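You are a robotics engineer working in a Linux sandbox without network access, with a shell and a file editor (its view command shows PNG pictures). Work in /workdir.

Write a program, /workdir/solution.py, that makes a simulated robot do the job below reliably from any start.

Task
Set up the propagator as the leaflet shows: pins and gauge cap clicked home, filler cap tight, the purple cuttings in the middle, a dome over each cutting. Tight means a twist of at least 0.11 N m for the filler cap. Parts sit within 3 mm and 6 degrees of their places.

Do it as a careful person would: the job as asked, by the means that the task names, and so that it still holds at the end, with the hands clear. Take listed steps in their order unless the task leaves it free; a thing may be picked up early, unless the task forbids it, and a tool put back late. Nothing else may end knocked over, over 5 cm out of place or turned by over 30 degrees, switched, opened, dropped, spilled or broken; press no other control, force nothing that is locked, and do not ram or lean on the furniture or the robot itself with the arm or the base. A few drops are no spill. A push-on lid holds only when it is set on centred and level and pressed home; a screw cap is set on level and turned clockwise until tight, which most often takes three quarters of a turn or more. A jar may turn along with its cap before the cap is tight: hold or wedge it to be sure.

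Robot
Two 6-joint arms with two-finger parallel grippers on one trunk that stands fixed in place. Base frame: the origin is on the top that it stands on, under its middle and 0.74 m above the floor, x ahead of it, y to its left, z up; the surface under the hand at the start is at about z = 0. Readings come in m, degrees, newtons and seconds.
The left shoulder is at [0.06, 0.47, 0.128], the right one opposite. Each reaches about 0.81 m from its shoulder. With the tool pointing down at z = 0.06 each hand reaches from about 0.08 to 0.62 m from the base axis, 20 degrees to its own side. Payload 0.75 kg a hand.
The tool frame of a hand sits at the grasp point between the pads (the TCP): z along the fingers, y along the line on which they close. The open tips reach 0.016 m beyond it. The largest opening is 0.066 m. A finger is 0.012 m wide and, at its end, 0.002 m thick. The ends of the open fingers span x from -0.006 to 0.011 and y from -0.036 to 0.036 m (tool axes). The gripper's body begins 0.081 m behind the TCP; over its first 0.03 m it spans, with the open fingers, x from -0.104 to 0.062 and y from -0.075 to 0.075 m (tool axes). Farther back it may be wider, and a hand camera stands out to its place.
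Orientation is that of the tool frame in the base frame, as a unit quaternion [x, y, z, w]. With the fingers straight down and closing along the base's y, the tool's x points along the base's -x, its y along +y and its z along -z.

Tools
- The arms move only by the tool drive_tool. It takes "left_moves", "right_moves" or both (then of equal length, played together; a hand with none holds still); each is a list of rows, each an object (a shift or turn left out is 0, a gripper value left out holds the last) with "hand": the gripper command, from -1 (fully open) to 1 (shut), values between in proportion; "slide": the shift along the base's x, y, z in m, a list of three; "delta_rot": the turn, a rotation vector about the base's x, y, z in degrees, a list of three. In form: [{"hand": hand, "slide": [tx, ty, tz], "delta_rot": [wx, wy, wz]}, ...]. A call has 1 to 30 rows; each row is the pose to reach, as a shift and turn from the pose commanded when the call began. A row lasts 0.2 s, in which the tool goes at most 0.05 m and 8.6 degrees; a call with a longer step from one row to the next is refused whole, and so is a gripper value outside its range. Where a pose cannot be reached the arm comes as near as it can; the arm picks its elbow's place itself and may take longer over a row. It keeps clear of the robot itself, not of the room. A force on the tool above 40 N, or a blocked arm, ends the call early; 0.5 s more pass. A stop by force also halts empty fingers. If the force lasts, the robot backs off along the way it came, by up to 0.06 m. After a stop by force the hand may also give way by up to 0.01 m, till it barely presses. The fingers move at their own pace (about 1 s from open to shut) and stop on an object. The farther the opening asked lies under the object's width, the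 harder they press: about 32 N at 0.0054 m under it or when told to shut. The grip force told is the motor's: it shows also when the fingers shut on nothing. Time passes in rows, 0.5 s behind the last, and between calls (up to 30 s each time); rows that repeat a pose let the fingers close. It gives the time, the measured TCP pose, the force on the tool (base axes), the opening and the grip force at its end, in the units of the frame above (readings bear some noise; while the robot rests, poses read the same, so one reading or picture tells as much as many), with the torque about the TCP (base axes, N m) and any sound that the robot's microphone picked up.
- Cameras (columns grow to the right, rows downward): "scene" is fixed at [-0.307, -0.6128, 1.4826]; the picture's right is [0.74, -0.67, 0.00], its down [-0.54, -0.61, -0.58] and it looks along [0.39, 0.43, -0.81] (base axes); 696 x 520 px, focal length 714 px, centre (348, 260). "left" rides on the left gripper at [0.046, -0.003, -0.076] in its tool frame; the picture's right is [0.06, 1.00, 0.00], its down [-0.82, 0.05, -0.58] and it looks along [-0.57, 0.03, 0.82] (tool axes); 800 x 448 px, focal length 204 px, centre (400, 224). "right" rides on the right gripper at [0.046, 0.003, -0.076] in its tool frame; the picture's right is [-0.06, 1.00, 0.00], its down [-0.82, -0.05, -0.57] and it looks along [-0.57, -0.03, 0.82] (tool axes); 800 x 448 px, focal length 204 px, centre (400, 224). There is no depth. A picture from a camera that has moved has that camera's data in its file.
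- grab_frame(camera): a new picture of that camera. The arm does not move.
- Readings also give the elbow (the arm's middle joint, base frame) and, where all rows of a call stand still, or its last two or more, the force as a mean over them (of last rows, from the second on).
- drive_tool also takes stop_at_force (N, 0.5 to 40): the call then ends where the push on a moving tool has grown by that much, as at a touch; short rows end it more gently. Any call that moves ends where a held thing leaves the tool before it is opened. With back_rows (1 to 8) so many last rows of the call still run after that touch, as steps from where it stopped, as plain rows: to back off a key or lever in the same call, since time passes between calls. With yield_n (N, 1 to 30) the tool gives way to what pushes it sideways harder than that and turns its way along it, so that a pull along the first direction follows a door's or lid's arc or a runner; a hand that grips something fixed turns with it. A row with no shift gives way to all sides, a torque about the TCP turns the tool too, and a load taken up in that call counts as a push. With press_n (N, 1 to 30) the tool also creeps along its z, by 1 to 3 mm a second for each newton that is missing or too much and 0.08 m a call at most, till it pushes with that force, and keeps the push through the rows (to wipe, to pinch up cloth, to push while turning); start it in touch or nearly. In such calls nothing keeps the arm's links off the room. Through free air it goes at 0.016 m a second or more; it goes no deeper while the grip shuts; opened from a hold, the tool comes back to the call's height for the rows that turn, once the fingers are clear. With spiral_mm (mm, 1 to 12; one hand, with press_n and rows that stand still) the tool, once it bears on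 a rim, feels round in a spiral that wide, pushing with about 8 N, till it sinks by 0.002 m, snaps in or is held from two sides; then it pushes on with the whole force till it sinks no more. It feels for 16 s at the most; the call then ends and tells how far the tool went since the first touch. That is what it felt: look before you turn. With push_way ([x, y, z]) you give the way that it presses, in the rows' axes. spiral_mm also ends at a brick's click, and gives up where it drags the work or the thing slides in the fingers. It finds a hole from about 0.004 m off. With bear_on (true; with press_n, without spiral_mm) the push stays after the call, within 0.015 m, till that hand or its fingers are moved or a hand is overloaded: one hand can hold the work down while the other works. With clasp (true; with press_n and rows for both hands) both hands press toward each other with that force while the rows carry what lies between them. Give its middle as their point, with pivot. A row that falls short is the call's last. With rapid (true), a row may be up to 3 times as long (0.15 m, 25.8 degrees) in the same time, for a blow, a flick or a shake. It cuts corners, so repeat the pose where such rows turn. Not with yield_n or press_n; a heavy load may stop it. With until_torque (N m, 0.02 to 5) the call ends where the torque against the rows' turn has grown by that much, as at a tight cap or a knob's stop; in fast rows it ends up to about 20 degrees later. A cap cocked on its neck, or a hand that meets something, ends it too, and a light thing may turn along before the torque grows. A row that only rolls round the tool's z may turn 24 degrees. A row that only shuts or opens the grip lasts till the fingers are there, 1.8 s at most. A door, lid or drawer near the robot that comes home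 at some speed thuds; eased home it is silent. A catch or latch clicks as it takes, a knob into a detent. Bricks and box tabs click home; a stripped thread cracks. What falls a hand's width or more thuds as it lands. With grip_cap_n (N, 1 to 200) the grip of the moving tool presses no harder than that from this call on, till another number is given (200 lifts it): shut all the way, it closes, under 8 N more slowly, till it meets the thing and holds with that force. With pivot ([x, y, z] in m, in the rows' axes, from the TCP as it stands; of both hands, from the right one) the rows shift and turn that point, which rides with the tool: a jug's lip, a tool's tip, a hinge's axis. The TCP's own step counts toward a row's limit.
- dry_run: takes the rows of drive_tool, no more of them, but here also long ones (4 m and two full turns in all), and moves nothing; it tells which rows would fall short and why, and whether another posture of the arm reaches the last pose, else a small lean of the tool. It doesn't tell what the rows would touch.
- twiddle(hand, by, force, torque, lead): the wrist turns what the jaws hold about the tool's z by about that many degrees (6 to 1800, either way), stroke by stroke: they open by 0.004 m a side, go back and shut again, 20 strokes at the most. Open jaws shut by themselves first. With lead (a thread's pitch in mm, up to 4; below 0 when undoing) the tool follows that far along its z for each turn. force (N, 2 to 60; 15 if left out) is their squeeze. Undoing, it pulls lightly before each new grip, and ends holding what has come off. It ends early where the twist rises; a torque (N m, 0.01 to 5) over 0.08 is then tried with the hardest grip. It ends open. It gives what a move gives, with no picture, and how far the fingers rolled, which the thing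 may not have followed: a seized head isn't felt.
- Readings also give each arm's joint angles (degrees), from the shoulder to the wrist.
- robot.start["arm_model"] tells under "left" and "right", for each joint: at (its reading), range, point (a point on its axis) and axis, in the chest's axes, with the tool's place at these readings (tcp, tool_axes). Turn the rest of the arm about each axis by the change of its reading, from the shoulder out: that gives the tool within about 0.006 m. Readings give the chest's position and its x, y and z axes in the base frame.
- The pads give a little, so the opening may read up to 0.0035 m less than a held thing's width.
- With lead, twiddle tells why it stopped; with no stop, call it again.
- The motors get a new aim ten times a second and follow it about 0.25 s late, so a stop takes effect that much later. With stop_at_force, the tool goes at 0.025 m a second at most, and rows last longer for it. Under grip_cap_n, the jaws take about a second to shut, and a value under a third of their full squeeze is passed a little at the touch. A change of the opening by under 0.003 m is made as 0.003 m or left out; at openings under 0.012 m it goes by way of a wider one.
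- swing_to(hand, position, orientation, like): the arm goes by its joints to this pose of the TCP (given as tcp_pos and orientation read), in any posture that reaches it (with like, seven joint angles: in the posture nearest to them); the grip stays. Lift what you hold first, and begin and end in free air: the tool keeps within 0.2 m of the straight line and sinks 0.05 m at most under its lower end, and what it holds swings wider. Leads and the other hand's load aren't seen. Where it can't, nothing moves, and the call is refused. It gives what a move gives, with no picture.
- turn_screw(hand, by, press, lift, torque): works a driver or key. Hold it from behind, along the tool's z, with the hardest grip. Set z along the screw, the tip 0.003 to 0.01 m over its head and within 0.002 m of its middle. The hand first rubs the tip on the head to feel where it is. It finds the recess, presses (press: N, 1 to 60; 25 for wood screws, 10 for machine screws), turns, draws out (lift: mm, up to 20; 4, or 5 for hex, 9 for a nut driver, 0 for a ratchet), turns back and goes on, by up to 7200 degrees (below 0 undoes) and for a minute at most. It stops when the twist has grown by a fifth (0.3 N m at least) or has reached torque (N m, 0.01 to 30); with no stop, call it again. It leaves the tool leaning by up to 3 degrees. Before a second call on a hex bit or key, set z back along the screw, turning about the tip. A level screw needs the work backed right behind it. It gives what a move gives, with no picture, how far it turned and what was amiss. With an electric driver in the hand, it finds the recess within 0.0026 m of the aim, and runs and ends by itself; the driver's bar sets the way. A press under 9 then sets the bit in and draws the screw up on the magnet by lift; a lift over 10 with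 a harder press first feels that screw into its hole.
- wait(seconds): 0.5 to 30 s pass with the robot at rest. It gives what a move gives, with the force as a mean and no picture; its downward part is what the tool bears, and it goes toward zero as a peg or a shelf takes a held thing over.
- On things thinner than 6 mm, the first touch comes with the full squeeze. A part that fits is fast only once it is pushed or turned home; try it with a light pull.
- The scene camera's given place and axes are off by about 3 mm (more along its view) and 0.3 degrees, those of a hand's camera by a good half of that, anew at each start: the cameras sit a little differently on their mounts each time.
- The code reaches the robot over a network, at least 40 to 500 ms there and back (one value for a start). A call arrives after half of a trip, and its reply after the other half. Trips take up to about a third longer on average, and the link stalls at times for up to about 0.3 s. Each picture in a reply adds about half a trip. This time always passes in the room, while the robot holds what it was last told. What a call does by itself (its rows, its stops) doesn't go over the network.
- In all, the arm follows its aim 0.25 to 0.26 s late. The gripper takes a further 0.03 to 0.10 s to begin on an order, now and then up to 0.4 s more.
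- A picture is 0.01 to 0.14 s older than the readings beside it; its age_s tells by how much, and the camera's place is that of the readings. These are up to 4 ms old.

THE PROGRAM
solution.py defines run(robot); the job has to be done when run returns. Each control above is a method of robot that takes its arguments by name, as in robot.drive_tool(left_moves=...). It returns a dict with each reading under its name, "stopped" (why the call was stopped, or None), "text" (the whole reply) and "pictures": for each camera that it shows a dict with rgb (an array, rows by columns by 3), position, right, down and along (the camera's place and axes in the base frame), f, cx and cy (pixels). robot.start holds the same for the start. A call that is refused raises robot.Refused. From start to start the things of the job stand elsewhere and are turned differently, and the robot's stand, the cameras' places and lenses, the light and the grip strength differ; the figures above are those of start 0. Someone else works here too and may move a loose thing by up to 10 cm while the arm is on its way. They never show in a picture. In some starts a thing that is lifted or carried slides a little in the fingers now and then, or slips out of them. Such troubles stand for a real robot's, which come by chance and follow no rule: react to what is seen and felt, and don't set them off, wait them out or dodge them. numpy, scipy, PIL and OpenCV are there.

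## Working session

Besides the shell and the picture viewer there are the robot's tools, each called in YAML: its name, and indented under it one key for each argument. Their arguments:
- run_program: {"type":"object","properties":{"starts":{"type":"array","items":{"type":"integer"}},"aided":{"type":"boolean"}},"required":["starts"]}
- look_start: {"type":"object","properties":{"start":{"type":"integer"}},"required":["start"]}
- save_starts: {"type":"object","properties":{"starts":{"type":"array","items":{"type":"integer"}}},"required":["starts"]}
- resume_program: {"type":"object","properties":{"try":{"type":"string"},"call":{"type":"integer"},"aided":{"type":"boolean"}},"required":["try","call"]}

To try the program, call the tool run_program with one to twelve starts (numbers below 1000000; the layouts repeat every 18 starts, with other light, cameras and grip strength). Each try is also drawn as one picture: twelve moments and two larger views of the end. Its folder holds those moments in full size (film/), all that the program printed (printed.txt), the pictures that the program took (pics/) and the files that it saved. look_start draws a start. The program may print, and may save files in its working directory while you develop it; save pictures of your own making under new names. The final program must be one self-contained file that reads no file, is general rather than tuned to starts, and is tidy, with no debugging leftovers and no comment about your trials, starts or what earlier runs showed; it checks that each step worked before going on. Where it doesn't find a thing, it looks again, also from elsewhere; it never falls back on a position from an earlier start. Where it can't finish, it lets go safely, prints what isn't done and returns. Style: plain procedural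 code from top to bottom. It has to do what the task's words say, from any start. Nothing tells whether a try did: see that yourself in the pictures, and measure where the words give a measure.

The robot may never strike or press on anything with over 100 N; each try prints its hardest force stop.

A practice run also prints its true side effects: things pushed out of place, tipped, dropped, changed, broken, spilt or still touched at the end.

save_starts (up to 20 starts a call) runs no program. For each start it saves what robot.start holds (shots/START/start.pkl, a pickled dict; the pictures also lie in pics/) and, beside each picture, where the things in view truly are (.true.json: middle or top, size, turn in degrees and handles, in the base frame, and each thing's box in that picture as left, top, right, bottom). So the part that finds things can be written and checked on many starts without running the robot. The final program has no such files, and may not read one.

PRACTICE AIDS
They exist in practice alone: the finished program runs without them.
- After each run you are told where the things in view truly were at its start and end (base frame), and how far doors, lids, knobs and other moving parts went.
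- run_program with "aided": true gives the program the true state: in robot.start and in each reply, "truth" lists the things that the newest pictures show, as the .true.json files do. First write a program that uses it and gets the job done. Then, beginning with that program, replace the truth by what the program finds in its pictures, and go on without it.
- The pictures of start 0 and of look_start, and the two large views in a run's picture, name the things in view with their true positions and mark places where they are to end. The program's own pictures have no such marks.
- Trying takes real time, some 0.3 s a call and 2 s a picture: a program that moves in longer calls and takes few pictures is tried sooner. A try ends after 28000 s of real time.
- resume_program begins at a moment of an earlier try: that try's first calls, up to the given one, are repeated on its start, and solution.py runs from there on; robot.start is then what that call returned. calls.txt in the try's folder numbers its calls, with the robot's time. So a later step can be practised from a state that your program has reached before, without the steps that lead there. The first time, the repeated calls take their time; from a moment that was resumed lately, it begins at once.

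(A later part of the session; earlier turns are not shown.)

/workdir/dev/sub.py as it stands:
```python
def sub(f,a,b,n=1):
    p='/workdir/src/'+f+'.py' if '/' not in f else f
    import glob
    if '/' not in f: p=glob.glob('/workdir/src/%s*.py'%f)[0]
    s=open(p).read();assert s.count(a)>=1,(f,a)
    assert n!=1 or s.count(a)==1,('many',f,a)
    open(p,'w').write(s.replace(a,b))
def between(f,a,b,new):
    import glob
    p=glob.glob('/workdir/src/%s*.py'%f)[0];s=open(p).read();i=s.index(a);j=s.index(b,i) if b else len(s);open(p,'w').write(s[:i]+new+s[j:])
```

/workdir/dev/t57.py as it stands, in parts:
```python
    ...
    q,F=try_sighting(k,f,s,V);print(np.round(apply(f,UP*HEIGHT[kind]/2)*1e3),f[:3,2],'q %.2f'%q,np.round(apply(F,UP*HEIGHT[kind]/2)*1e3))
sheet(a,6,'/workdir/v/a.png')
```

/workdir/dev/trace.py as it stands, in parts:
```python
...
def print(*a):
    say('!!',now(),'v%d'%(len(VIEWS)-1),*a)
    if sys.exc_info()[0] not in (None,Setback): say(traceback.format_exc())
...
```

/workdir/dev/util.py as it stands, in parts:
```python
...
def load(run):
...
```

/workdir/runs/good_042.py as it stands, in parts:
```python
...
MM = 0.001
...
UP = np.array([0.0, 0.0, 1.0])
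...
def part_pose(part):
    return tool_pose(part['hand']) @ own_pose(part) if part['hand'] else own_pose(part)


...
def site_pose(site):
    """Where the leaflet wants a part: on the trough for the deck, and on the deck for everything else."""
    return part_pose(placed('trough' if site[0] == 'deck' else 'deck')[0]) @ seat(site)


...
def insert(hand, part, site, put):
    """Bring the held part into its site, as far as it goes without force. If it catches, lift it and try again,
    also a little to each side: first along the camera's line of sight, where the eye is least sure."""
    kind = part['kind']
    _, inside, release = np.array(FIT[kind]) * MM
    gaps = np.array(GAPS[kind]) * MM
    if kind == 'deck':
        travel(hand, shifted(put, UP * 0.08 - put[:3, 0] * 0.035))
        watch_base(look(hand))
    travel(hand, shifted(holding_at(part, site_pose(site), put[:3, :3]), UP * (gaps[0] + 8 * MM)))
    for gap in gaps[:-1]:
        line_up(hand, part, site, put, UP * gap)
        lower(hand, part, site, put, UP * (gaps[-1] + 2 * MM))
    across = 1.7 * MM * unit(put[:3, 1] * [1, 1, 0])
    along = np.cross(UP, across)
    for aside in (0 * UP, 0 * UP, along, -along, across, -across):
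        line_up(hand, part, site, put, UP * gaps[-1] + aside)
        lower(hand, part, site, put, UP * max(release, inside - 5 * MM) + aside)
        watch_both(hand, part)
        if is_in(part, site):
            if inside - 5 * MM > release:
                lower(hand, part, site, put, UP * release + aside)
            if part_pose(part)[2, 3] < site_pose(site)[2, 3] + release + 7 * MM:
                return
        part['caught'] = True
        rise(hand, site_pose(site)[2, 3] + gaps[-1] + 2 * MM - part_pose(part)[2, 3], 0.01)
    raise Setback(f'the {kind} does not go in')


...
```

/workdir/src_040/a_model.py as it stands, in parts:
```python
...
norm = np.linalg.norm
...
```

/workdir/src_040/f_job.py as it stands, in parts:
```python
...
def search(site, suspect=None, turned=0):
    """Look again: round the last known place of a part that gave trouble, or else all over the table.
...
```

View /workdir/v/ends.png

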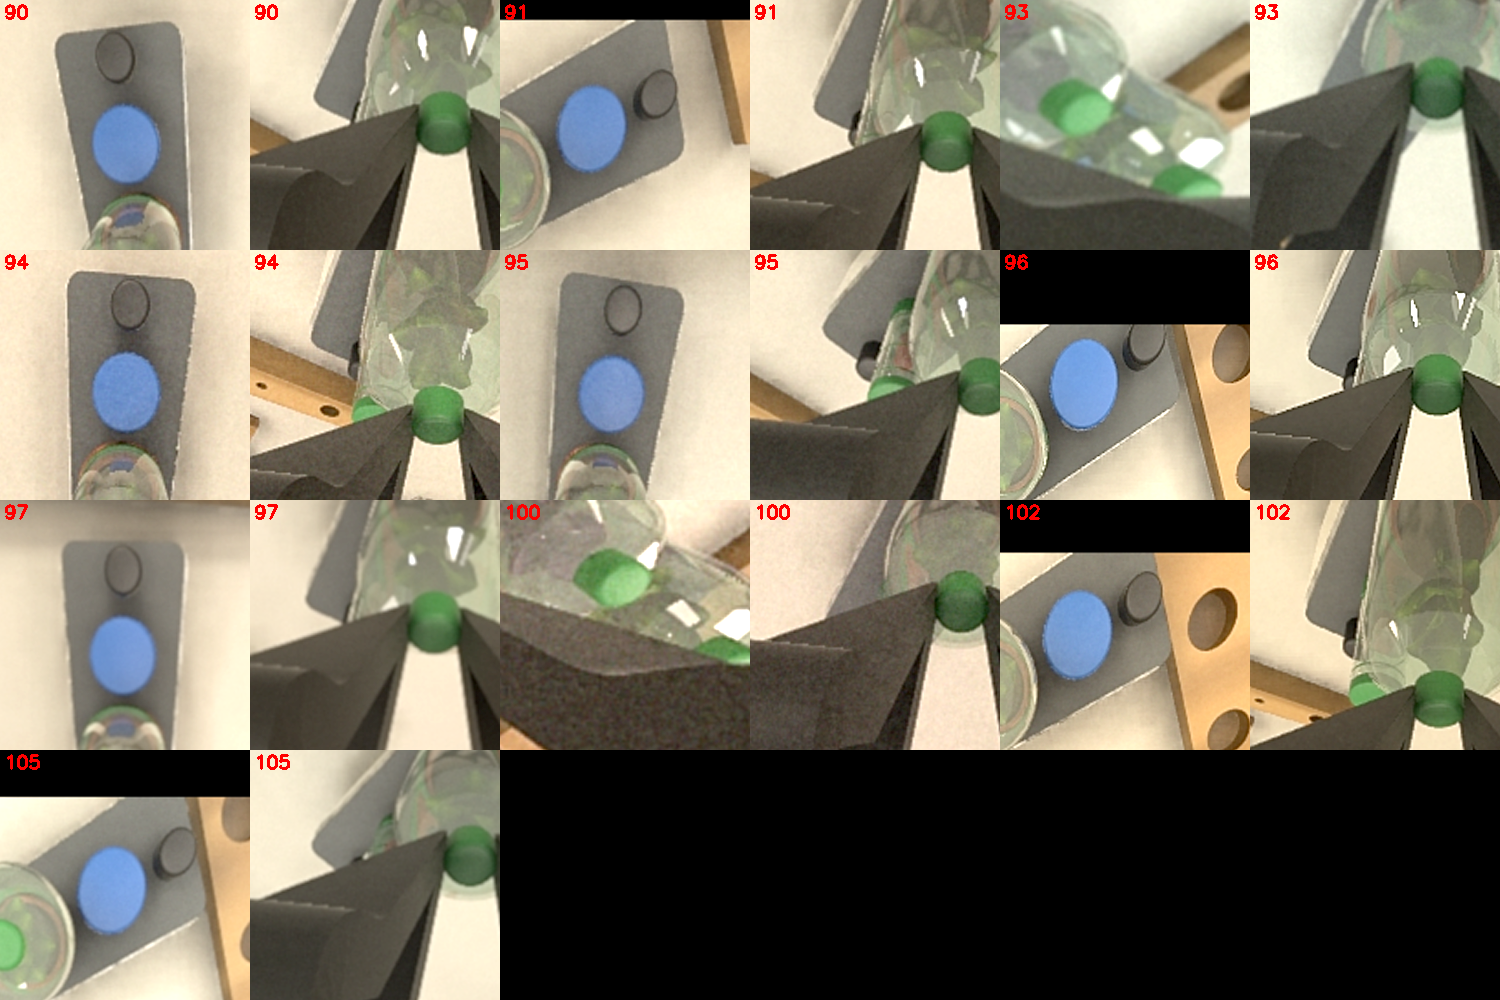

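View /workdir/runs/042_start100/film.png

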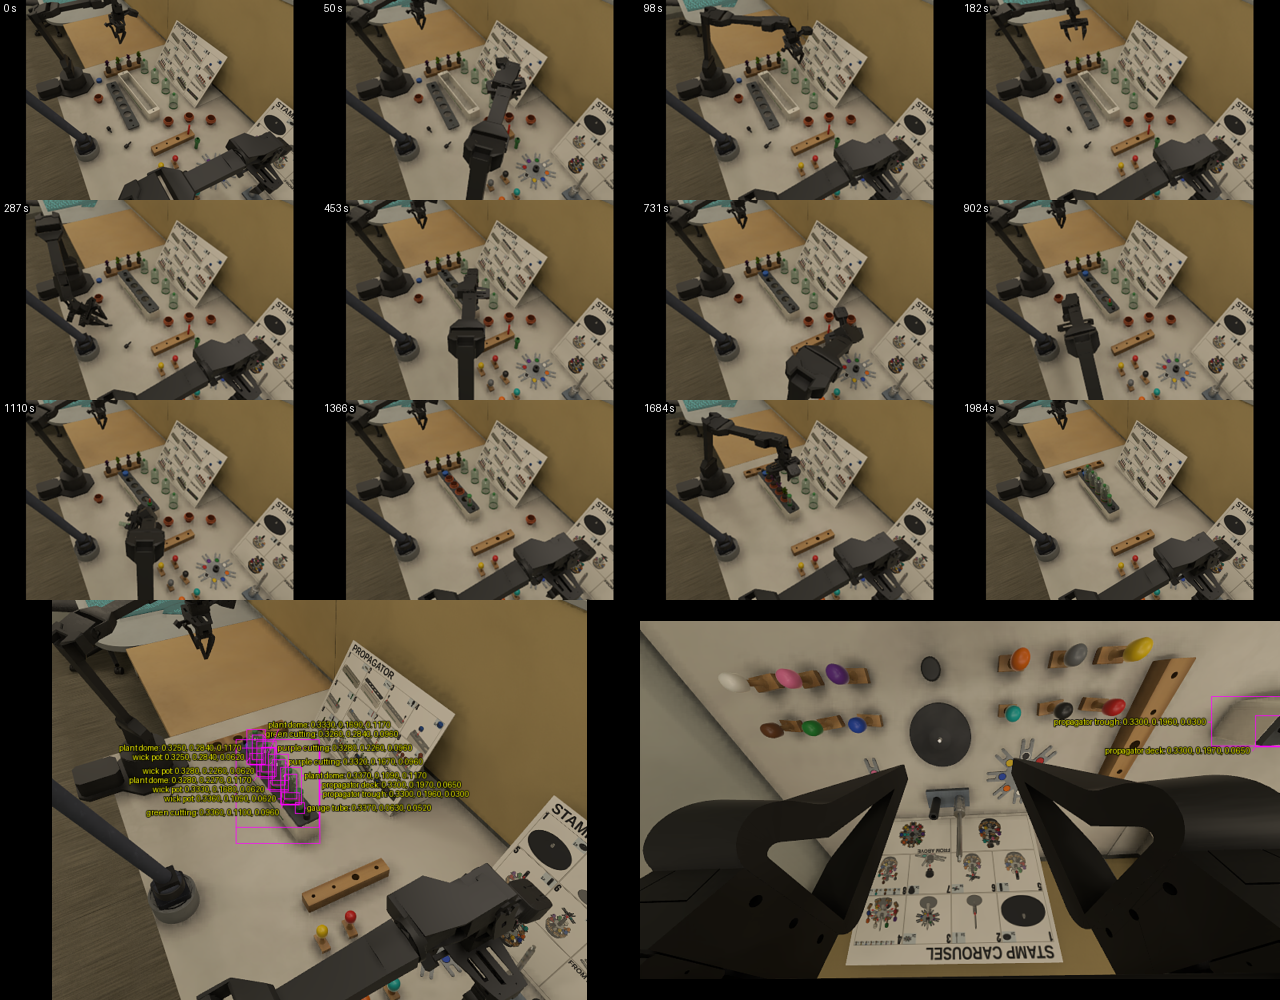

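```bash
cd /workdir; cat > dev/ends.py <<'E'
import sys,glob,json,numpy as np,cv2
T={90:(.348,.169,-81),91:(.338,.132,-93),93:(.329,.195,-87),94:(.347,.113,-90),95:(.348,.14,-93),96:(.345,.189,-87),97:(.322,.149,-88),100:(.33,.197,-87),102:(.345,.16,-91),105:(.315,.303,-90)}
def crop(f,p,rad,n,tag):
    j=json.load(open(f));d=p-j['position'];D=d@j['along'];px=np.array([d@j['right'],d@j['down']])/D*j['f']+[j['cx'],j['cy']]
    # re-aim a level virtual camera at the point
    z=d/np.linalg.norm(d);x=np.cross(z,[0,0,1]);x/=np.linalg.norm(x);y=np.cross(z,x);F=n/2/rad*np.linalg.norm(d)
    H=np.array([[j['f'],0,j['cx']],[0,j['f'],j['cy']],[0,0,1]])@np.array([j['right'],j['down'],j['along']])@np.column_stack([x,y,z])@np.array([[1/F,0,-n/2/F],[0,1/F,-n/2/F],[0,0,1]])
    im=cv2.warpPerspective(cv2.imread(f.replace('.json','.png')),H,(n,n),flags=cv2.INTER_CUBIC|cv2.WARP_INVERSE_MAP)
    im=(255*np.clip(im/np.percentile(im,97),0,1)**.75).astype(np.uint8);cv2.putText(im,tag,(4,18),0,.55,(0,0,255),2);return im
out=[]
for s,(x,y,a) in T.items():
    fs=sorted(glob.glob(f'/workdir/runs/042_start{s}/pics/*.json'),key=lambda f:int(f.split('/')[-1].split('_')[0]));u=np.array([np.cos(np.radians(a)),np.sin(np.radians(a)),0])
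    for along,z,use in [(.148,.09,fs[-85:])]+[(-.148,.075,fs[-85:])]*(s in(93,100)):
        p=np.array([x,y,z])+u*along;c=[]
        for f in use:
            j=json.load(open(f));d=p-j['position'];D=d@j['along']
            if D<.03: continue
            px=np.array([d@j['right'],d@j['down']])/D*j['f']+[j['cx'],j['cy']];L=np.linalg.norm(d)
            if 40<px[0]<760 and 35<px[1]<190 and abs(px[0]-400)>70: c.append((L+.15*abs(d[2])/L+.15*max(d@u*np.sign(along),0)/L,f))
        f=min(c)[1];out.append(crop(f,p,.06,300,'%d %s'%(s,f.split('/')[-1][:-5])))
cv2.imwrite('/workdir/v/ends.png',np.vstack([np.hstack(out[i:i+4]) for i in range(0,12,4)]))
E
python dev/ends.py
```

```text
Traceback (most recent call last):
  File "/workdir/dev/ends.py", line 20, in <module>
    f=min(c)[1];out.append(crop(f,p,.06,300,'%d %s'%(s,f.split('/')[-1][:-5])))
      ~~~^^^
ValueError: min() iterable argument is empty
```

View /workdir/v/ends.png

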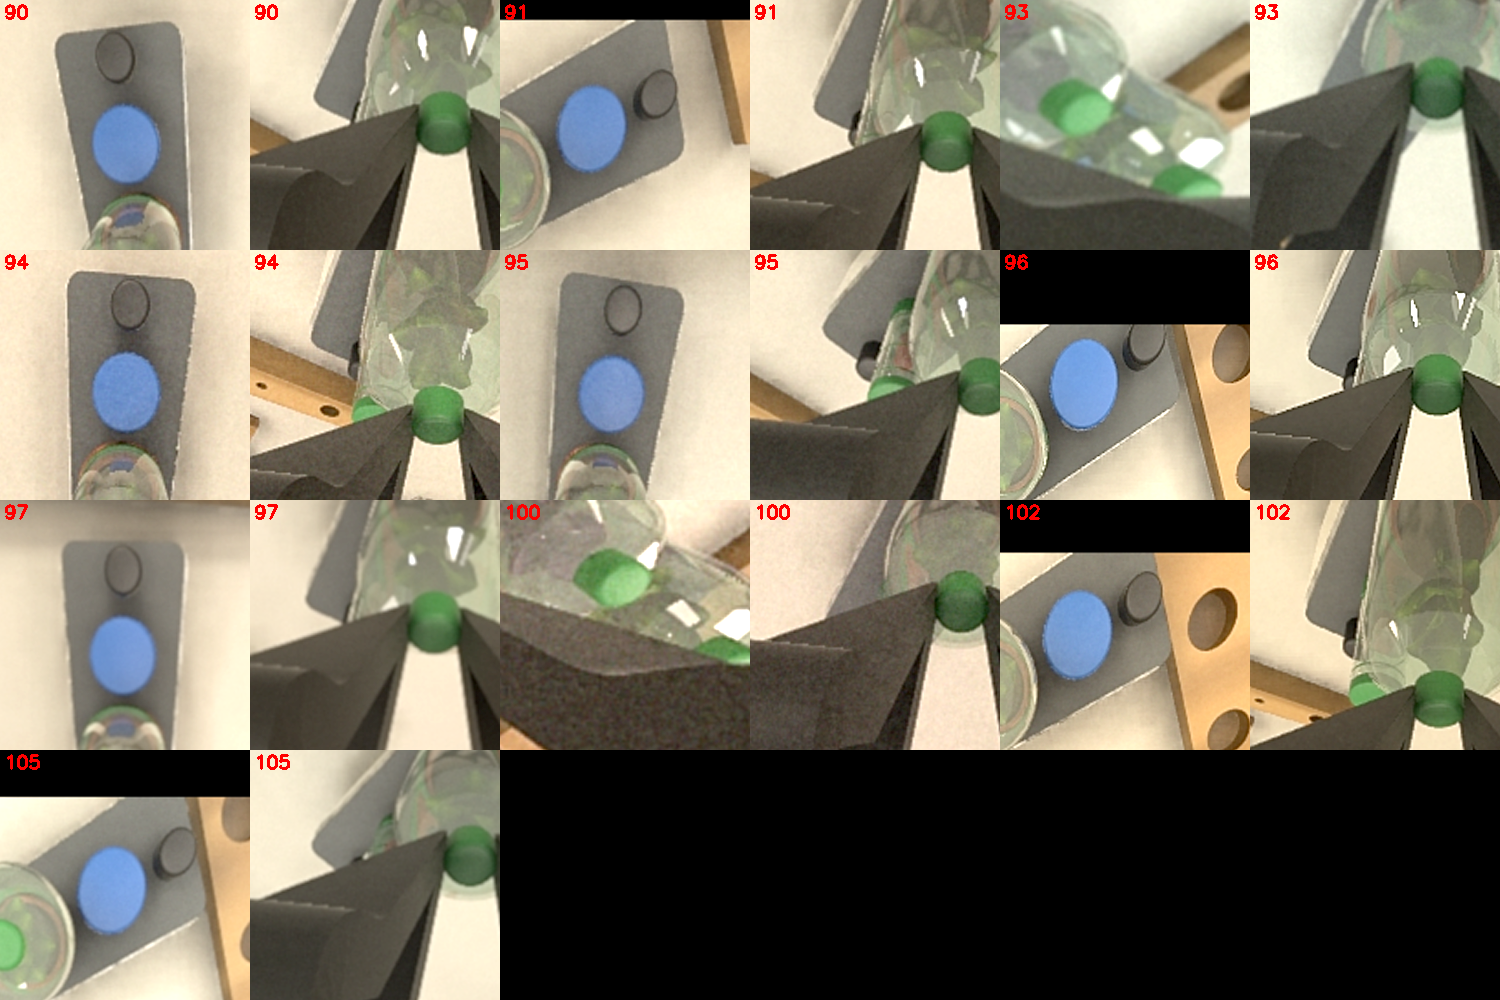

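```bash
cd /workdir; python - <<'E'
s=open('dev/ends.py').read()
s=s.replace("if 40<px[0]<760 and 35<px[1]<190 and abs(px[0]-400)>70: c.append((L+","if 30<px[0]<770 and 10<px[1]<260: c.append((.01*max(px[1]-175,0)+.01*max(35-px[1],0)+.2*(abs(px[0]-400)<50 and px[1]>90)+L+")
s=s.replace("fs[-85:]","fs[-100:]")
open('dev/ends.py','w').write(s)
E
rm v/ends.png; python dev/ends.py; ls v/ends.png
```

```text
v/ends.png
```

View /workdir/v/ends.png

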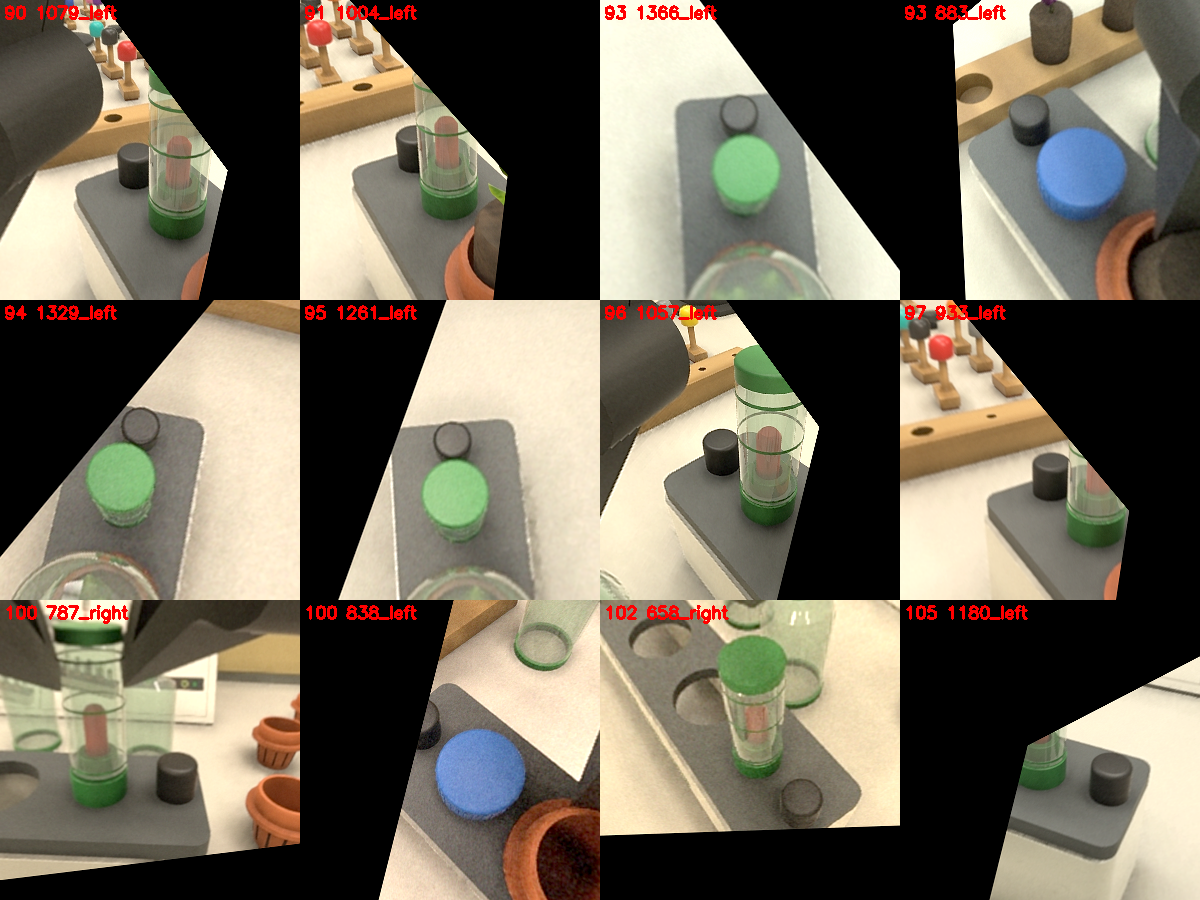

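```bash
cd /workdir; ls runs/042_start100/pics/*.png | sed 's/.*\///; s/.png//' | sort -n | awk -F_ '$1>660 && $1<850' | tr '\n' ' '; echo; grep -n swing_to runs/042_start93/calls.txt runs/042_start100/calls.txt runs/042_start105/calls.txt | sed 's/.*start//' | tr '\n' ';'; echo; ls runs/042_start93/pics/*.png | sed 's/.*\///; s/.png//' | sort -n | awk -F_ '$1>100 && $1<420' | tr '\n' ' '; echo; grep -n grab_frame runs/042_start93/calls.txt | awk '{printf "%s ", $1}' | sed 's/[0-9]*://g' | cut -c1-330
```

```text
663_right 669_right 675_right 678_right 687_left 703_left 718_left 725_left 728_left 731_left 734_left 742_right 748_right 760_right 763_right 769_right 775_right 781_right 784_right 787_right 796_left 807_left 813_left 818_left 825_left 829_left 833_left 838_left 843_left 849_left 
93/calls.txt:2:2 2.3 s swing_to;93/calls.txt:3:3 3.4 s swing_to;93/calls.txt:108:108 221.8 s swing_to;93/calls.txt:823:823 1459.5 s swing_to;100/calls.txt:2:2 2.1 s swing_to;100/calls.txt:3:3 3.1 s swing_to;105/calls.txt:2:2 2.0 s swing_to;105/calls.txt:3:3 3.0 s swing_to;
104_left 108_left 111_left 115_left 122_left 128_left 142_left 145_left 149_left 152_left 159_left 164_left 171_left 174_left 177_left 182_left 185_left 191_left 197_left 203_left 210_left 214_left 225_left 230_left 242_left 246_left 250_left 257_left 260_left 269_left 277_left 285_right 290_right 296_right 300_right 314_right 319_right 325_right 330_right 336_right 340_right 343_right 350_right 356_right 360_right 363_right 367_right 370_right 379_right 389_right 397_left 401_left 407_left 410_left 415_left 418_left 
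8 11 14 17 20 23 26 29 32 35 38 41 46 49 52 55 58 61 64 67 70 73 76 79 82 85 88 91 97 102 114 117 120 123 129 134 140 143 146 150 153 158 164 169 176 179 189 194 205 209 213 219 222 230 238 245 250 256 259 272 277 283 287 293 297 300 306 312 316 319 323 326 334 344 351 355 361 364 368 371 456 463 468 475 478 484 489 492 500 506 
```

```bash
cd /workdir; cat > dev/seq.py <<'E'
import sys,glob,cv2,numpy as np
# seq.py RUN call_from call_to [RUN from to ...]
a=sys.argv[1:];out=[]
for run,lo,hi in zip(a[::3],a[1::3],a[2::3]):
    d='/workdir/runs/'+run;calls=[int(l.split()[0]) for l in open(d+'/calls.txt') if 'grab_frame' in l]
    fs=sorted(glob.glob(d+'/pics/*.png'),key=lambda f:int(f.split('/')[-1].split('_')[0]));fs=fs[-len(calls):]
    for c,f in zip(calls,fs):
        if int(lo)<=c<=int(hi):
            im=cv2.imread(f)[:330,180:620];im=(255*np.clip(im/np.percentile(im,97),0,1)**.75).astype(np.uint8);im=cv2.resize(im,(320,240),interpolation=cv2.INTER_AREA)
            cv2.putText(im,'%s c%d %s'%(run[9:],c,f.split('/')[-1][:-4]),(4,16),0,.5,(0,0,255),2);out.append(im)
out+=[out[0]*0]*(-len(out)%4);cv2.imwrite('/workdir/v/a.png',np.vstack([np.hstack(out[i:i+4]) for i in range(0,len(out),4)]));print(len(out))
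E
python dev/seq.py 042_start93 97 117 042_start93 812 832; sed -n '100,110p;818,826p' runs/042_start93/calls.txt | tr '\n' ';'
```

```text
8
100 210.2 s drive_tool;101 211.6 s wait;102 212.0 s grab_frame;103 214.0 s drive_tool;104 215.3 s drive_tool;105 216.6 s drive_tool;106 218.5 s drive_tool;107 220.7 s drive_tool;108 221.8 s swing_to;109 223.5 s drive_tool;110 226.2 s drive_tool;818 1451.2 s drive_tool;819 1453.3 s drive_tool;820 1454.7 s wait;821 1455.1 s grab_frame;822 1458.4 s drive_tool;823 1459.5 s swing_to;824 1462.8 s drive_tool;825 1464.7 s drive_tool;826 1466.1 s wait;
```

View /workdir/v/a.png

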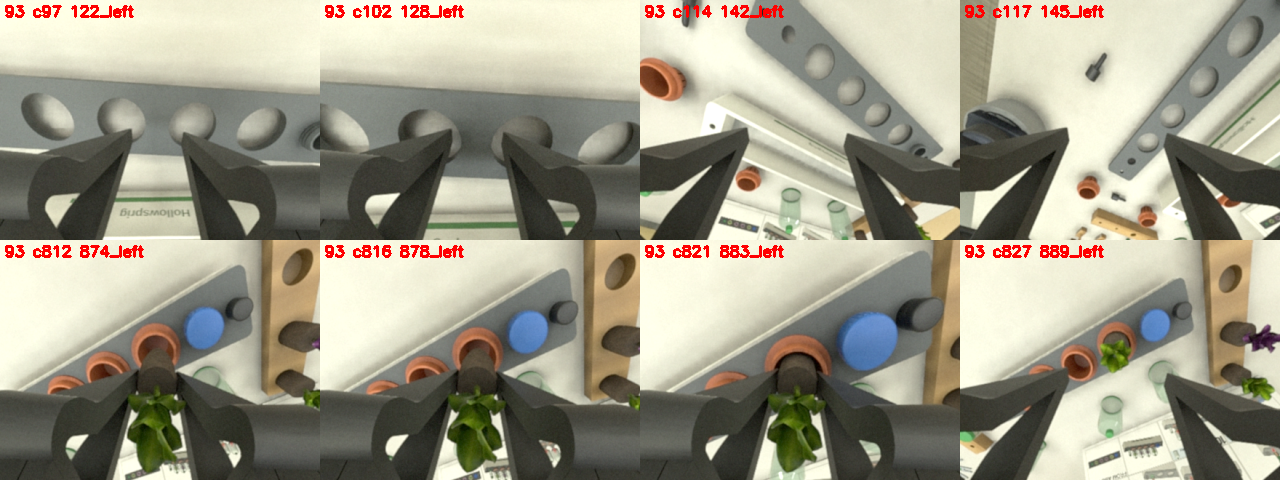

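```bash
cd /workdir; cat > solution.py <<'E'
def run(robot):
    s = robot.start
    print(s['stopped'], '|', s['left_wrist_force'], s['left_width'], s['left_tcp_pos'], s.get('heard'))
E
python dev/seq.py 042_start100 605 735
```

```text
20
```

resume_program:
  try: "042_start93"
  call: 107

```text
start 93: the program ran to its end; ended at 221 s after 0 calls; force stops 0; side effects: none; picture: runs/043_start93/film.png
truly, at the start (base frame, m): propagator trough middle [0.329, 0.196, 0.03], turned -87.0 degrees; propagator deck middle [0.207, 0.195, 0.013], turned -92.0 degrees; wick pot middle [0.431, 0.107, 0.02], turned -37.0 degrees; green cutting middle [0.321, 0.443, 0.055], turned 87.0 degrees; plant dome middle [0.418, 0.329, 0.046], turned -70.0 degrees; wick pot middle [0.164, -0.04, 0.02], turned -133.0 degrees; purple cutting middle [0.183, 0.446, 0.05], turned 136.0 degrees; plant dome middle [0.447, 0.213, 0.046], turned -177.0 degrees; wick pot middle [0.457, -0.203, 0.02], turned 40.0 degrees; purple cutting middle [0.387, 0.44, 0.055], turned -113.0 degrees; plant dome middle [0.527, -0.117, 0.046], turned -99.0 degrees; wick pot middle [0.332, -0.051, 0.02], turned -32.0 degrees; green cutting middle [0.453, 0.437, 0.055], turned -33.0 degrees; plant dome middle [0.476, -0.018, 0.046], turned -96.0 degrees; gauge tube middle [0.379, -0.202, 0.036], turned 8.0 degrees; gauge float middle [0.403, -0.132, 0.048], turned 90.0 degrees
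truly, at the end (base frame, m): propagator trough middle [0.329, 0.196, 0.03], turned -87.0 degrees; propagator deck middle [0.207, 0.195, 0.013], turned -92.0 degrees; wick pot middle [0.431, 0.107, 0.02], turned -37.0 degrees; green cutting middle [0.321, 0.443, 0.055], turned 87.0 degrees; plant dome middle [0.418, 0.329, 0.046], turned -70.0 degrees; wick pot middle [0.164, -0.04, 0.02], turned -133.0 degrees; purple cutting middle [0.183, 0.446, 0.05], turned 136.0 degrees; plant dome middle [0.447, 0.213, 0.046], turned -177.0 degrees; wick pot middle [0.457, -0.203, 0.02], turned 40.0 degrees; purple cutting middle [0.387, 0.44, 0.055], turned -113.0 degrees; plant dome middle [0.527, -0.117, 0.046], turned -99.0 degrees; wick pot middle [0.332, -0.051, 0.02], turned -32.0 degrees; green cutting middle [0.453, 0.437, 0.055], turned -33.0 degrees; plant dome middle [0.476, -0.018, 0.046], turned -96.0 degrees; gauge tube middle [0.379, -0.202, 0.036], turned 8.0 degrees; gauge float middle [0.403, -0.132, 0.048], turned 90.0 degrees
stopped in row 6 (left hand): the held thing left the tool; the commanded pose is now the measured one | [0.5, -2.4, 1.9] 0.0 [0.2116, 0.1953, 0.0462] None
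```

```bash
cd /workdir; cp runs/good_042.py solution.py; cmp solution.py runs/042_start93/solution.py && echo restored
```

```text
restored
```

View /workdir/v/a.png

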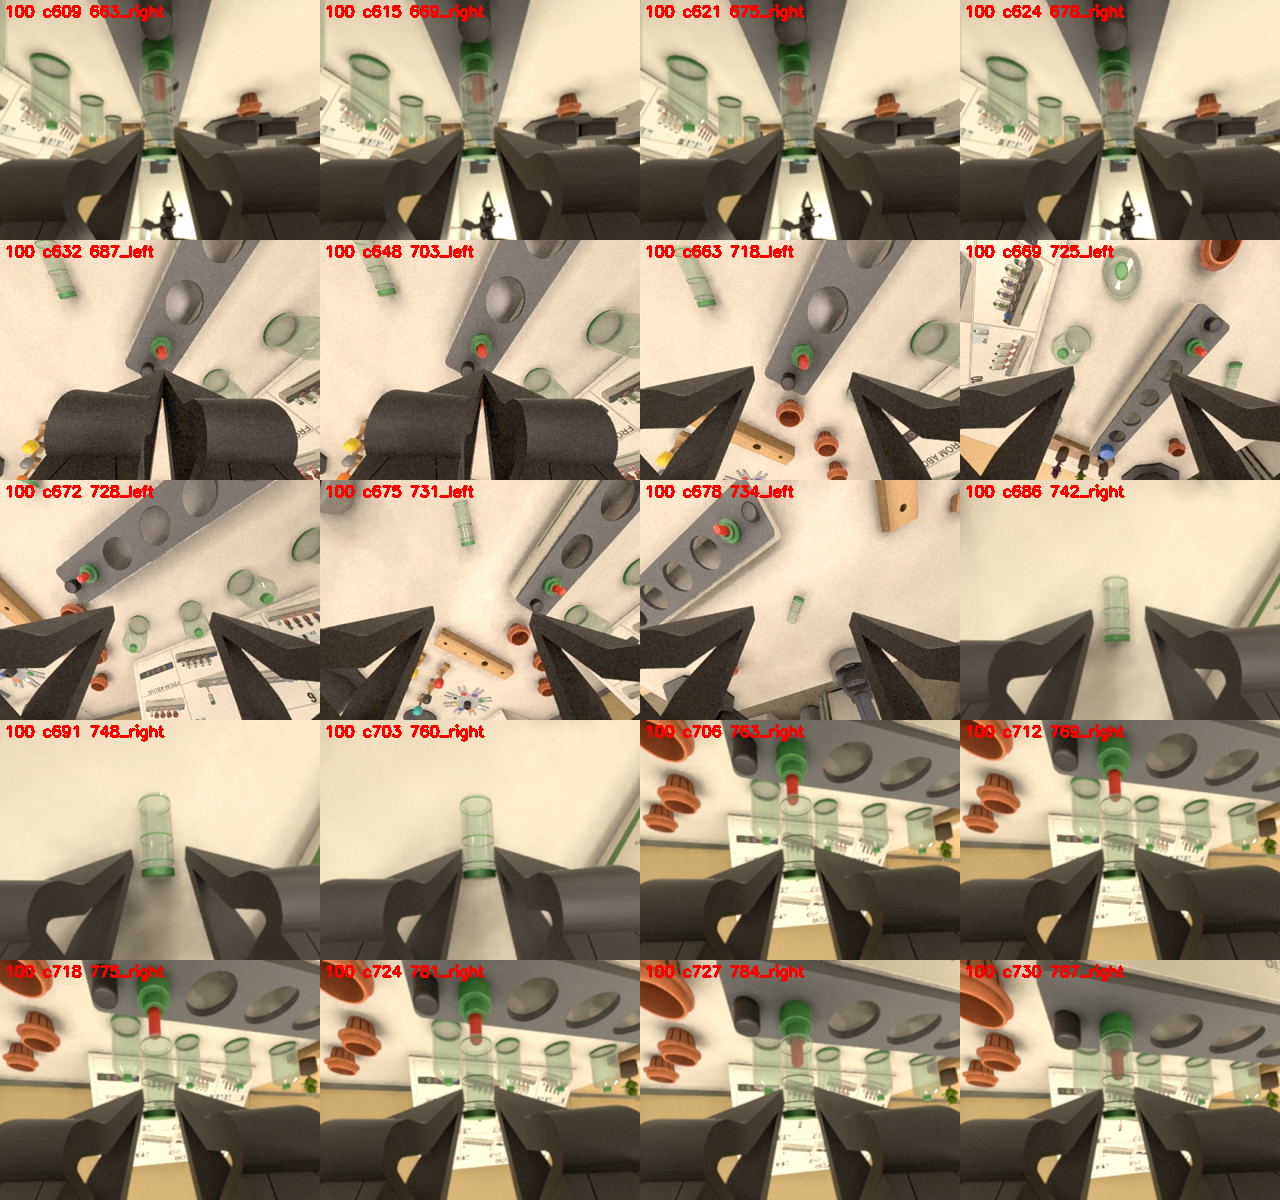

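```bash
cd /workdir; python - <<'E'
import glob,cv2,numpy as np,json
d='runs/042_start100';calls=[int(l.split()[0]) for l in open(d+'/calls.txt') if 'grab_frame' in l]
fs=sorted(glob.glob(d+'/pics/*.png'),key=lambda f:int(f.split('/')[-1].split('_')[0]))[-len(calls):];out=[]
for c,f in zip(calls,fs):
    if 585<=c<=625:
        j=json.load(open(f.replace('.png','.json')));print(c,j['position'],j['along'])
        im=cv2.imread(f)[10:240,350:450];im=(255*np.clip(im/np.percentile(im,97),0,1)**.75).astype(np.uint8);im=cv2.resize(im,None,fx=2,fy=2,interpolation=cv2.INTER_CUBIC)
        cv2.putText(im,'c%d'%c,(4,16),0,.5,(0,0,255),2);out.append(im)
cv2.imwrite('v/a.png',np.hstack(out))
E
sed -n '624,630p' runs/042_start100/calls.txt | tr '\n' ';'
```

```text
587 [0.3387, -0.0343, 0.151] [-0.0081, 0.9964, -0.0848]
593 [0.3371, -0.0329, 0.1526] [-0.0146, 0.9965, -0.0824]
597 [0.3369, -0.034, 0.1541] [-0.0127, 0.9966, -0.0818]
600 [0.3378, -0.0336, 0.1413] [-0.0153, 0.9967, -0.0804]
603 [0.3374, -0.0344, 0.1575] [-0.0166, 0.9972, -0.0736]
609 [0.3381, -0.0358, 0.1511] [-0.0124, 0.9976, -0.0679]
615 [0.3371, -0.0362, 0.1497] [-0.0133, 0.9977, -0.0677]
621 [0.336, -0.0362, 0.1483] [-0.0179, 0.9976, -0.0673]
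624 [0.3358, -0.0359, 0.1434] [-0.0159, 0.9982, -0.0566]
624 990.0 s grab_frame;625 993.2 s drive_tool;626 995.4 s drive_tool;627 1001.0 s drive_tool;628 1001.3 s dry_run;629 1003.1 s drive_tool;630 1008.7 s drive_tool;
```

View /workdir/v/a.png

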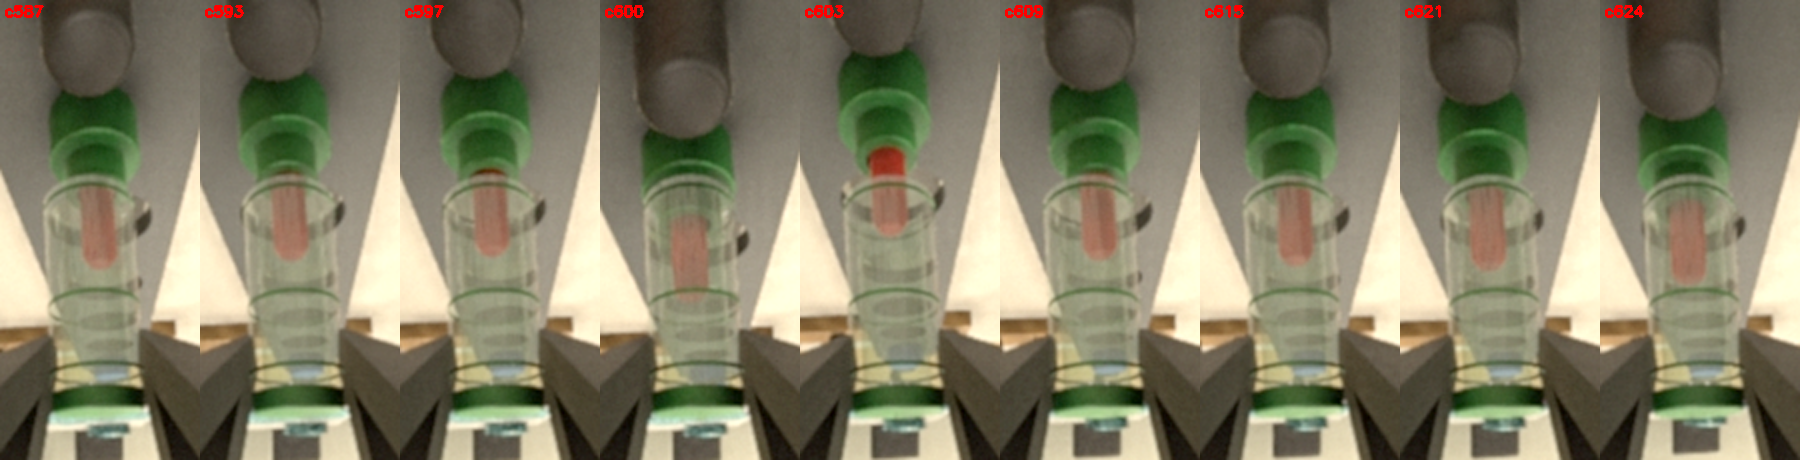

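```bash
cd /workdir; python - <<'E'
import glob,re
for f in sorted(glob.glob('runs/0[2-4]*/out.txt')):
    if f<'runs/027': continue
    t=open(f).read();m=re.search(r"== INSTALL \('gauge cap'.*?(?=== INSTALL|\Z)",t,re.S)
    if not m: continue
    s=m.group(0);plan=re.findall(r'put (yaw\S+ tilt\d+)',s)
    offs=[x.split()[-1] for x in re.findall(r'lower \[[^\]]* 3\.\] off \[([^\]]*)\]',s)]
    print(f[5:-8].replace('_start',':'),plan[-1].replace('yaw','').replace(' tilt','/') if plan else '',','.join(offs),'push%d'%s.count('push '),'!' if '!!' in s else '',end=' | ')
E
cat > solution.py <<'E'
def run(robot):
    def show(tag, s):
        print(tag, s['stopped'], '|', s['left_wrist_force'], s['left_torque'], s['left_width'], s['left_grip_force'], s['left_tcp_pos'], s.get('heard'))
    show('before', robot.start)
    show('open', robot.drive_tool(grip_cap_n=200, left_moves=[{'hand': -0.318}] * 3))
    show('after', robot.wait(seconds=1))
E
```

```text
027:1 -18/49  push1  | 027:3 -102/50  push3  | 028:20 107/49 6.33 push2  | 028:21 -101/49 7.49,7.58,7.51,2.85 push5  | 028:22 -104/49 6.41 push2  | 028:23 11/49 7.42,2.9 push2  | 028:24 -101/49 2.61 push4  | 028:26 -69/29 3.09 push4  | 029:25 -102/49 1.85 push2  | 029:27 105/49 6.8,4.44 push1  | 029:28 18/49 6.24 push3  | 029:29 -13/49 2.97 push4  | 029:30 104/50 6.99,6.75,7.41,6.88,7.79,7.45,6.01 push2 ! | 029:31   push0 ! | 030:32 -16/49 3.12 push4  | 030:34 -18/50 7.22,7.07,7.06,6.04 push2  | 030:35 -59/29 2.98 push4  | 030:36 -20/50 6.29,5.65 push5  | 030:45 -104/49 2.71 push1  | 030:49 -14/49 7.43,7.64,7.7,2.71 push2  | 031:36 -21/50 7.37,3.81 push4  | 031:37 -17/49 2.56 push1  | 031:51 -15/50 3.1 push3  | 031:59 11/49 5.72 push8  | 031:61 -102/49 8.,8.18,8.15,7.81,7.83,2.37 push2  | 031:66 104/49 7.75,3.31 push3  | 032:38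 -27/49 1.75 push2  | 032:39 -12/50 3.63 push3  | 032:40 -104/49 2.82 push3  | 032:42 93/50 4.3 push3  | 032:44 -69/29 4.16 push3  | 032:63 -104/49 7.47 push2  | 041:74 -27/50 2.68 push2  | 
```

resume_program:
  try: "042_start93"
  call: 820

```text
start 93: the program ran to its end; ended at 1459 s after 2 calls; force stops 0; side effects: none; picture: runs/044_start93/film.png
truly, at the start (base frame, m): propagator trough middle [0.329, 0.196, 0.03], turned -87.0 degrees; propagator deck middle [0.207, 0.195, 0.013], turned -92.0 degrees; wick pot middle [0.431, 0.107, 0.02], turned -37.0 degrees; green cutting middle [0.321, 0.443, 0.055], turned 87.0 degrees; plant dome middle [0.418, 0.329, 0.046], turned -70.0 degrees; wick pot middle [0.164, -0.04, 0.02], turned -133.0 degrees; purple cutting middle [0.183, 0.446, 0.05], turned 136.0 degrees; plant dome middle [0.447, 0.213, 0.046], turned -177.0 degrees; wick pot middle [0.457, -0.203, 0.02], turned 40.0 degrees; purple cutting middle [0.387, 0.44, 0.055], turned -113.0 degrees; plant dome middle [0.527, -0.117, 0.046], turned -99.0 degrees; wick pot middle [0.332, -0.051, 0.02], turned -32.0 degrees; green cutting middle [0.453, 0.437, 0.055], turned -33.0 degrees; plant dome middle [0.476, -0.018, 0.046], turned -96.0 degrees; gauge tube middle [0.379, -0.202, 0.036], turned 8.0 degrees; gauge float middle [0.403, -0.132, 0.048], turned 90.0 degrees
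truly, at the end (base frame, m): propagator trough middle [0.329, 0.196, 0.03], turned -87.0 degrees; propagator deck middle [0.329, 0.195, 0.065], turned -87.0 degrees; wick pot middle [0.324, 0.281, 0.062], turned -80.0 degrees; green cutting middle [0.325, 0.281, 0.096], turned 74.0 degrees; plant dome middle [0.418, 0.329, 0.046], turned -70.0 degrees; wick pot middle [0.33, 0.167, 0.062], turned -100.0 degrees; purple cutting middle [0.183, 0.446, 0.05], turned 136.0 degrees; plant dome middle [0.447, 0.213, 0.046], turned -177.0 degrees; wick pot middle [0.334, 0.109, 0.062], turned 180.0 degrees; purple cutting middle [0.386, 0.44, 0.055], turned -113.0 degrees; plant dome middle [0.527, -0.117, 0.046], turned -99.0 degrees; wick pot middle [0.328, 0.225, 0.062], turned -14.0 degrees; green cutting middle [0.452, 0.437, 0.055], turned -33.0 degrees; plant dome middle [0.476, -0.018, 0.046], turned -96.0 degrees; gauge tube middle [0.335, 0.062, 0.052], turned 96.0 degrees; gauge float middle [0.335, 0.061, 0.063], turned 139.0 degrees
before None | [1.1, -0.7, 6.1] [0.17, 0.33, 0.02] 0.0249 3.4 [0.3296, 0.2801, 0.0975] None
open None | [1.7, 0.3, 0.8] [0.14, 0.12, -0.04] 0.0439 0.0 [0.3305, 0.2811, 0.0973] None
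after None | [1.4, -1.2, 0.7] [0.16, 0.06, -0.03] 0.0439 0.1 [0.3304, 0.281, 0.0972] None
```

```bash
cd /workdir; cp runs/good_042.py solution.py; cmp solution.py runs/042_start93/solution.py && echo restored
```

```text
restored
```

```bash
cd /workdir; cat > solution.py <<'E'
def run(robot):
    s = robot.start
    print(s['stopped'], '|', s['left_wrist_force'], s['left_torque'], s['left_width'], s['left_grip_force'], s['left_tcp_pos'], s.get('heard'))
E
```

```text
(no output)
```

resume_program:
  try: "042_start93"
  call: 822

```text
start 93: the program ran to its end; ended at 1459 s after 0 calls; force stops 0; side effects: none; picture: runs/045_start93/film.png
truly, at the start (base frame, m): propagator trough middle [0.329, 0.196, 0.03], turned -87.0 degrees; propagator deck middle [0.207, 0.195, 0.013], turned -92.0 degrees; wick pot middle [0.431, 0.107, 0.02], turned -37.0 degrees; green cutting middle [0.321, 0.443, 0.055], turned 87.0 degrees; plant dome middle [0.418, 0.329, 0.046], turned -70.0 degrees; wick pot middle [0.164, -0.04, 0.02], turned -133.0 degrees; purple cutting middle [0.183, 0.446, 0.05], turned 136.0 degrees; plant dome middle [0.447, 0.213, 0.046], turned -177.0 degrees; wick pot middle [0.457, -0.203, 0.02], turned 40.0 degrees; purple cutting middle [0.387, 0.44, 0.055], turned -113.0 degrees; plant dome middle [0.527, -0.117, 0.046], turned -99.0 degrees; wick pot middle [0.332, -0.051, 0.02], turned -32.0 degrees; green cutting middle [0.453, 0.437, 0.055], turned -33.0 degrees; plant dome middle [0.476, -0.018, 0.046], turned -96.0 degrees; gauge tube middle [0.379, -0.202, 0.036], turned 8.0 degrees; gauge float middle [0.403, -0.132, 0.048], turned 90.0 degrees
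truly, at the end (base frame, m): propagator trough middle [0.329, 0.196, 0.03], turned -87.0 degrees; propagator deck middle [0.329, 0.195, 0.065], turned -87.0 degrees; wick pot middle [0.324, 0.281, 0.062], turned -80.0 degrees; green cutting middle [0.325, 0.282, 0.096], turned 74.0 degrees; plant dome middle [0.418, 0.329, 0.046], turned -70.0 degrees; wick pot middle [0.33, 0.167, 0.062], turned -100.0 degrees; purple cutting middle [0.183, 0.446, 0.05], turned 136.0 degrees; plant dome middle [0.447, 0.213, 0.046], turned -177.0 degrees; wick pot middle [0.334, 0.109, 0.062], turned 180.0 degrees; purple cutting middle [0.386, 0.44, 0.055], turned -113.0 degrees; plant dome middle [0.527, -0.117, 0.046], turned -99.0 degrees; wick pot middle [0.328, 0.225, 0.062], turned -14.0 degrees; green cutting middle [0.452, 0.437, 0.055], turned -33.0 degrees; plant dome middle [0.476, -0.018, 0.046], turned -96.0 degrees; gauge tube middle [0.335, 0.062, 0.052], turned 96.0 degrees; gauge float middle [0.335, 0.061, 0.063], turned 138.0 degrees
None | [1.4, -0.4, 1.1] [0.18, 0.09, -0.03] 0.0439 0.0 [0.3302, 0.281, 0.0975] None
```

```bash
cd /workdir; cp runs/good_042.py solution.py; cmp solution.py runs/042_start93/solution.py && echo restored; grep -h "stopped" runs/0[23]*/out.txt | grep -v "left the tool" | cut -c1-200 | head
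```

```text
restored
   [1527 drive_tool] stopped in row 5 (left hand): the force on the tool passed its limit at 75 N (the readings are from after the stop); the commanded pose is now the measured one
   [197 drive_tool] stopped in row 2 (left hand): the force on the tool passed its limit at 41 N (the readings are from after the stop); the commanded pose is now the measured one
   [235 drive_tool] stopped in row 1 (right hand): the force on the tool passed its limit at 53 N (the readings are from after the stop); the commanded pose is now the measured one
```

```bash
cd /workdir/dev; cat > p9.py <<'E'
from sub import *
sub('f_','''where the eye is least sure."""''','''where the eye is least sure.
    A gauge cap that stands a little high may only rest on the tube's rim, so that will do only in the last tries."""''')
sub('f_',"    for aside in (0 * UP, 0 * UP, along, -along, across, -across):","    for attempt, aside in enumerate((0 * UP, 0 * UP, along, -along, across, -across)):")
sub('f_',"""            if part_pose(part)[2, 3] < site_pose(site)[2, 3] + release + 7 * MM:
""","""            slack = 2 * MM if kind == 'gauge cap' and attempt < 4 else 7 * MM
            if part_pose(part)[2, 3] < site_pose(site)[2, 3] + release + slack:
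""")
E
python p9.py; cd ..; cat src/[a-z]_*.py > solution.py; python -c "import ast;ast.parse(open('solution.py').read())"; diff runs/good_042.py solution.py; cp solution.py runs/good_046.py; cp -r src src_046
```

```text
1723c1723,1724
<     also a little to each side: first along the camera's line of sight, where the eye is least sure."""
---
>     also a little to each side: first along the camera's line of sight, where the eye is least sure.
>     A gauge cap that stands a little high may only rest on the tube's rim, so that will do only in the last tries."""
1736c1737
<     for aside in (0 * UP, 0 * UP, along, -along, across, -across):
---
>     for attempt, aside in enumerate((0 * UP, 0 * UP, along, -along, across, -across)):
1743c1744,1745
<             if part_pose(part)[2, 3] < site_pose(site)[2, 3] + release + 7 * MM:
---
>             slack = 2 * MM if kind == 'gauge cap' and attempt < 4 else 7 * MM
>             if part_pose(part)[2, 3] < site_pose(site)[2, 3] + release + slack:
```

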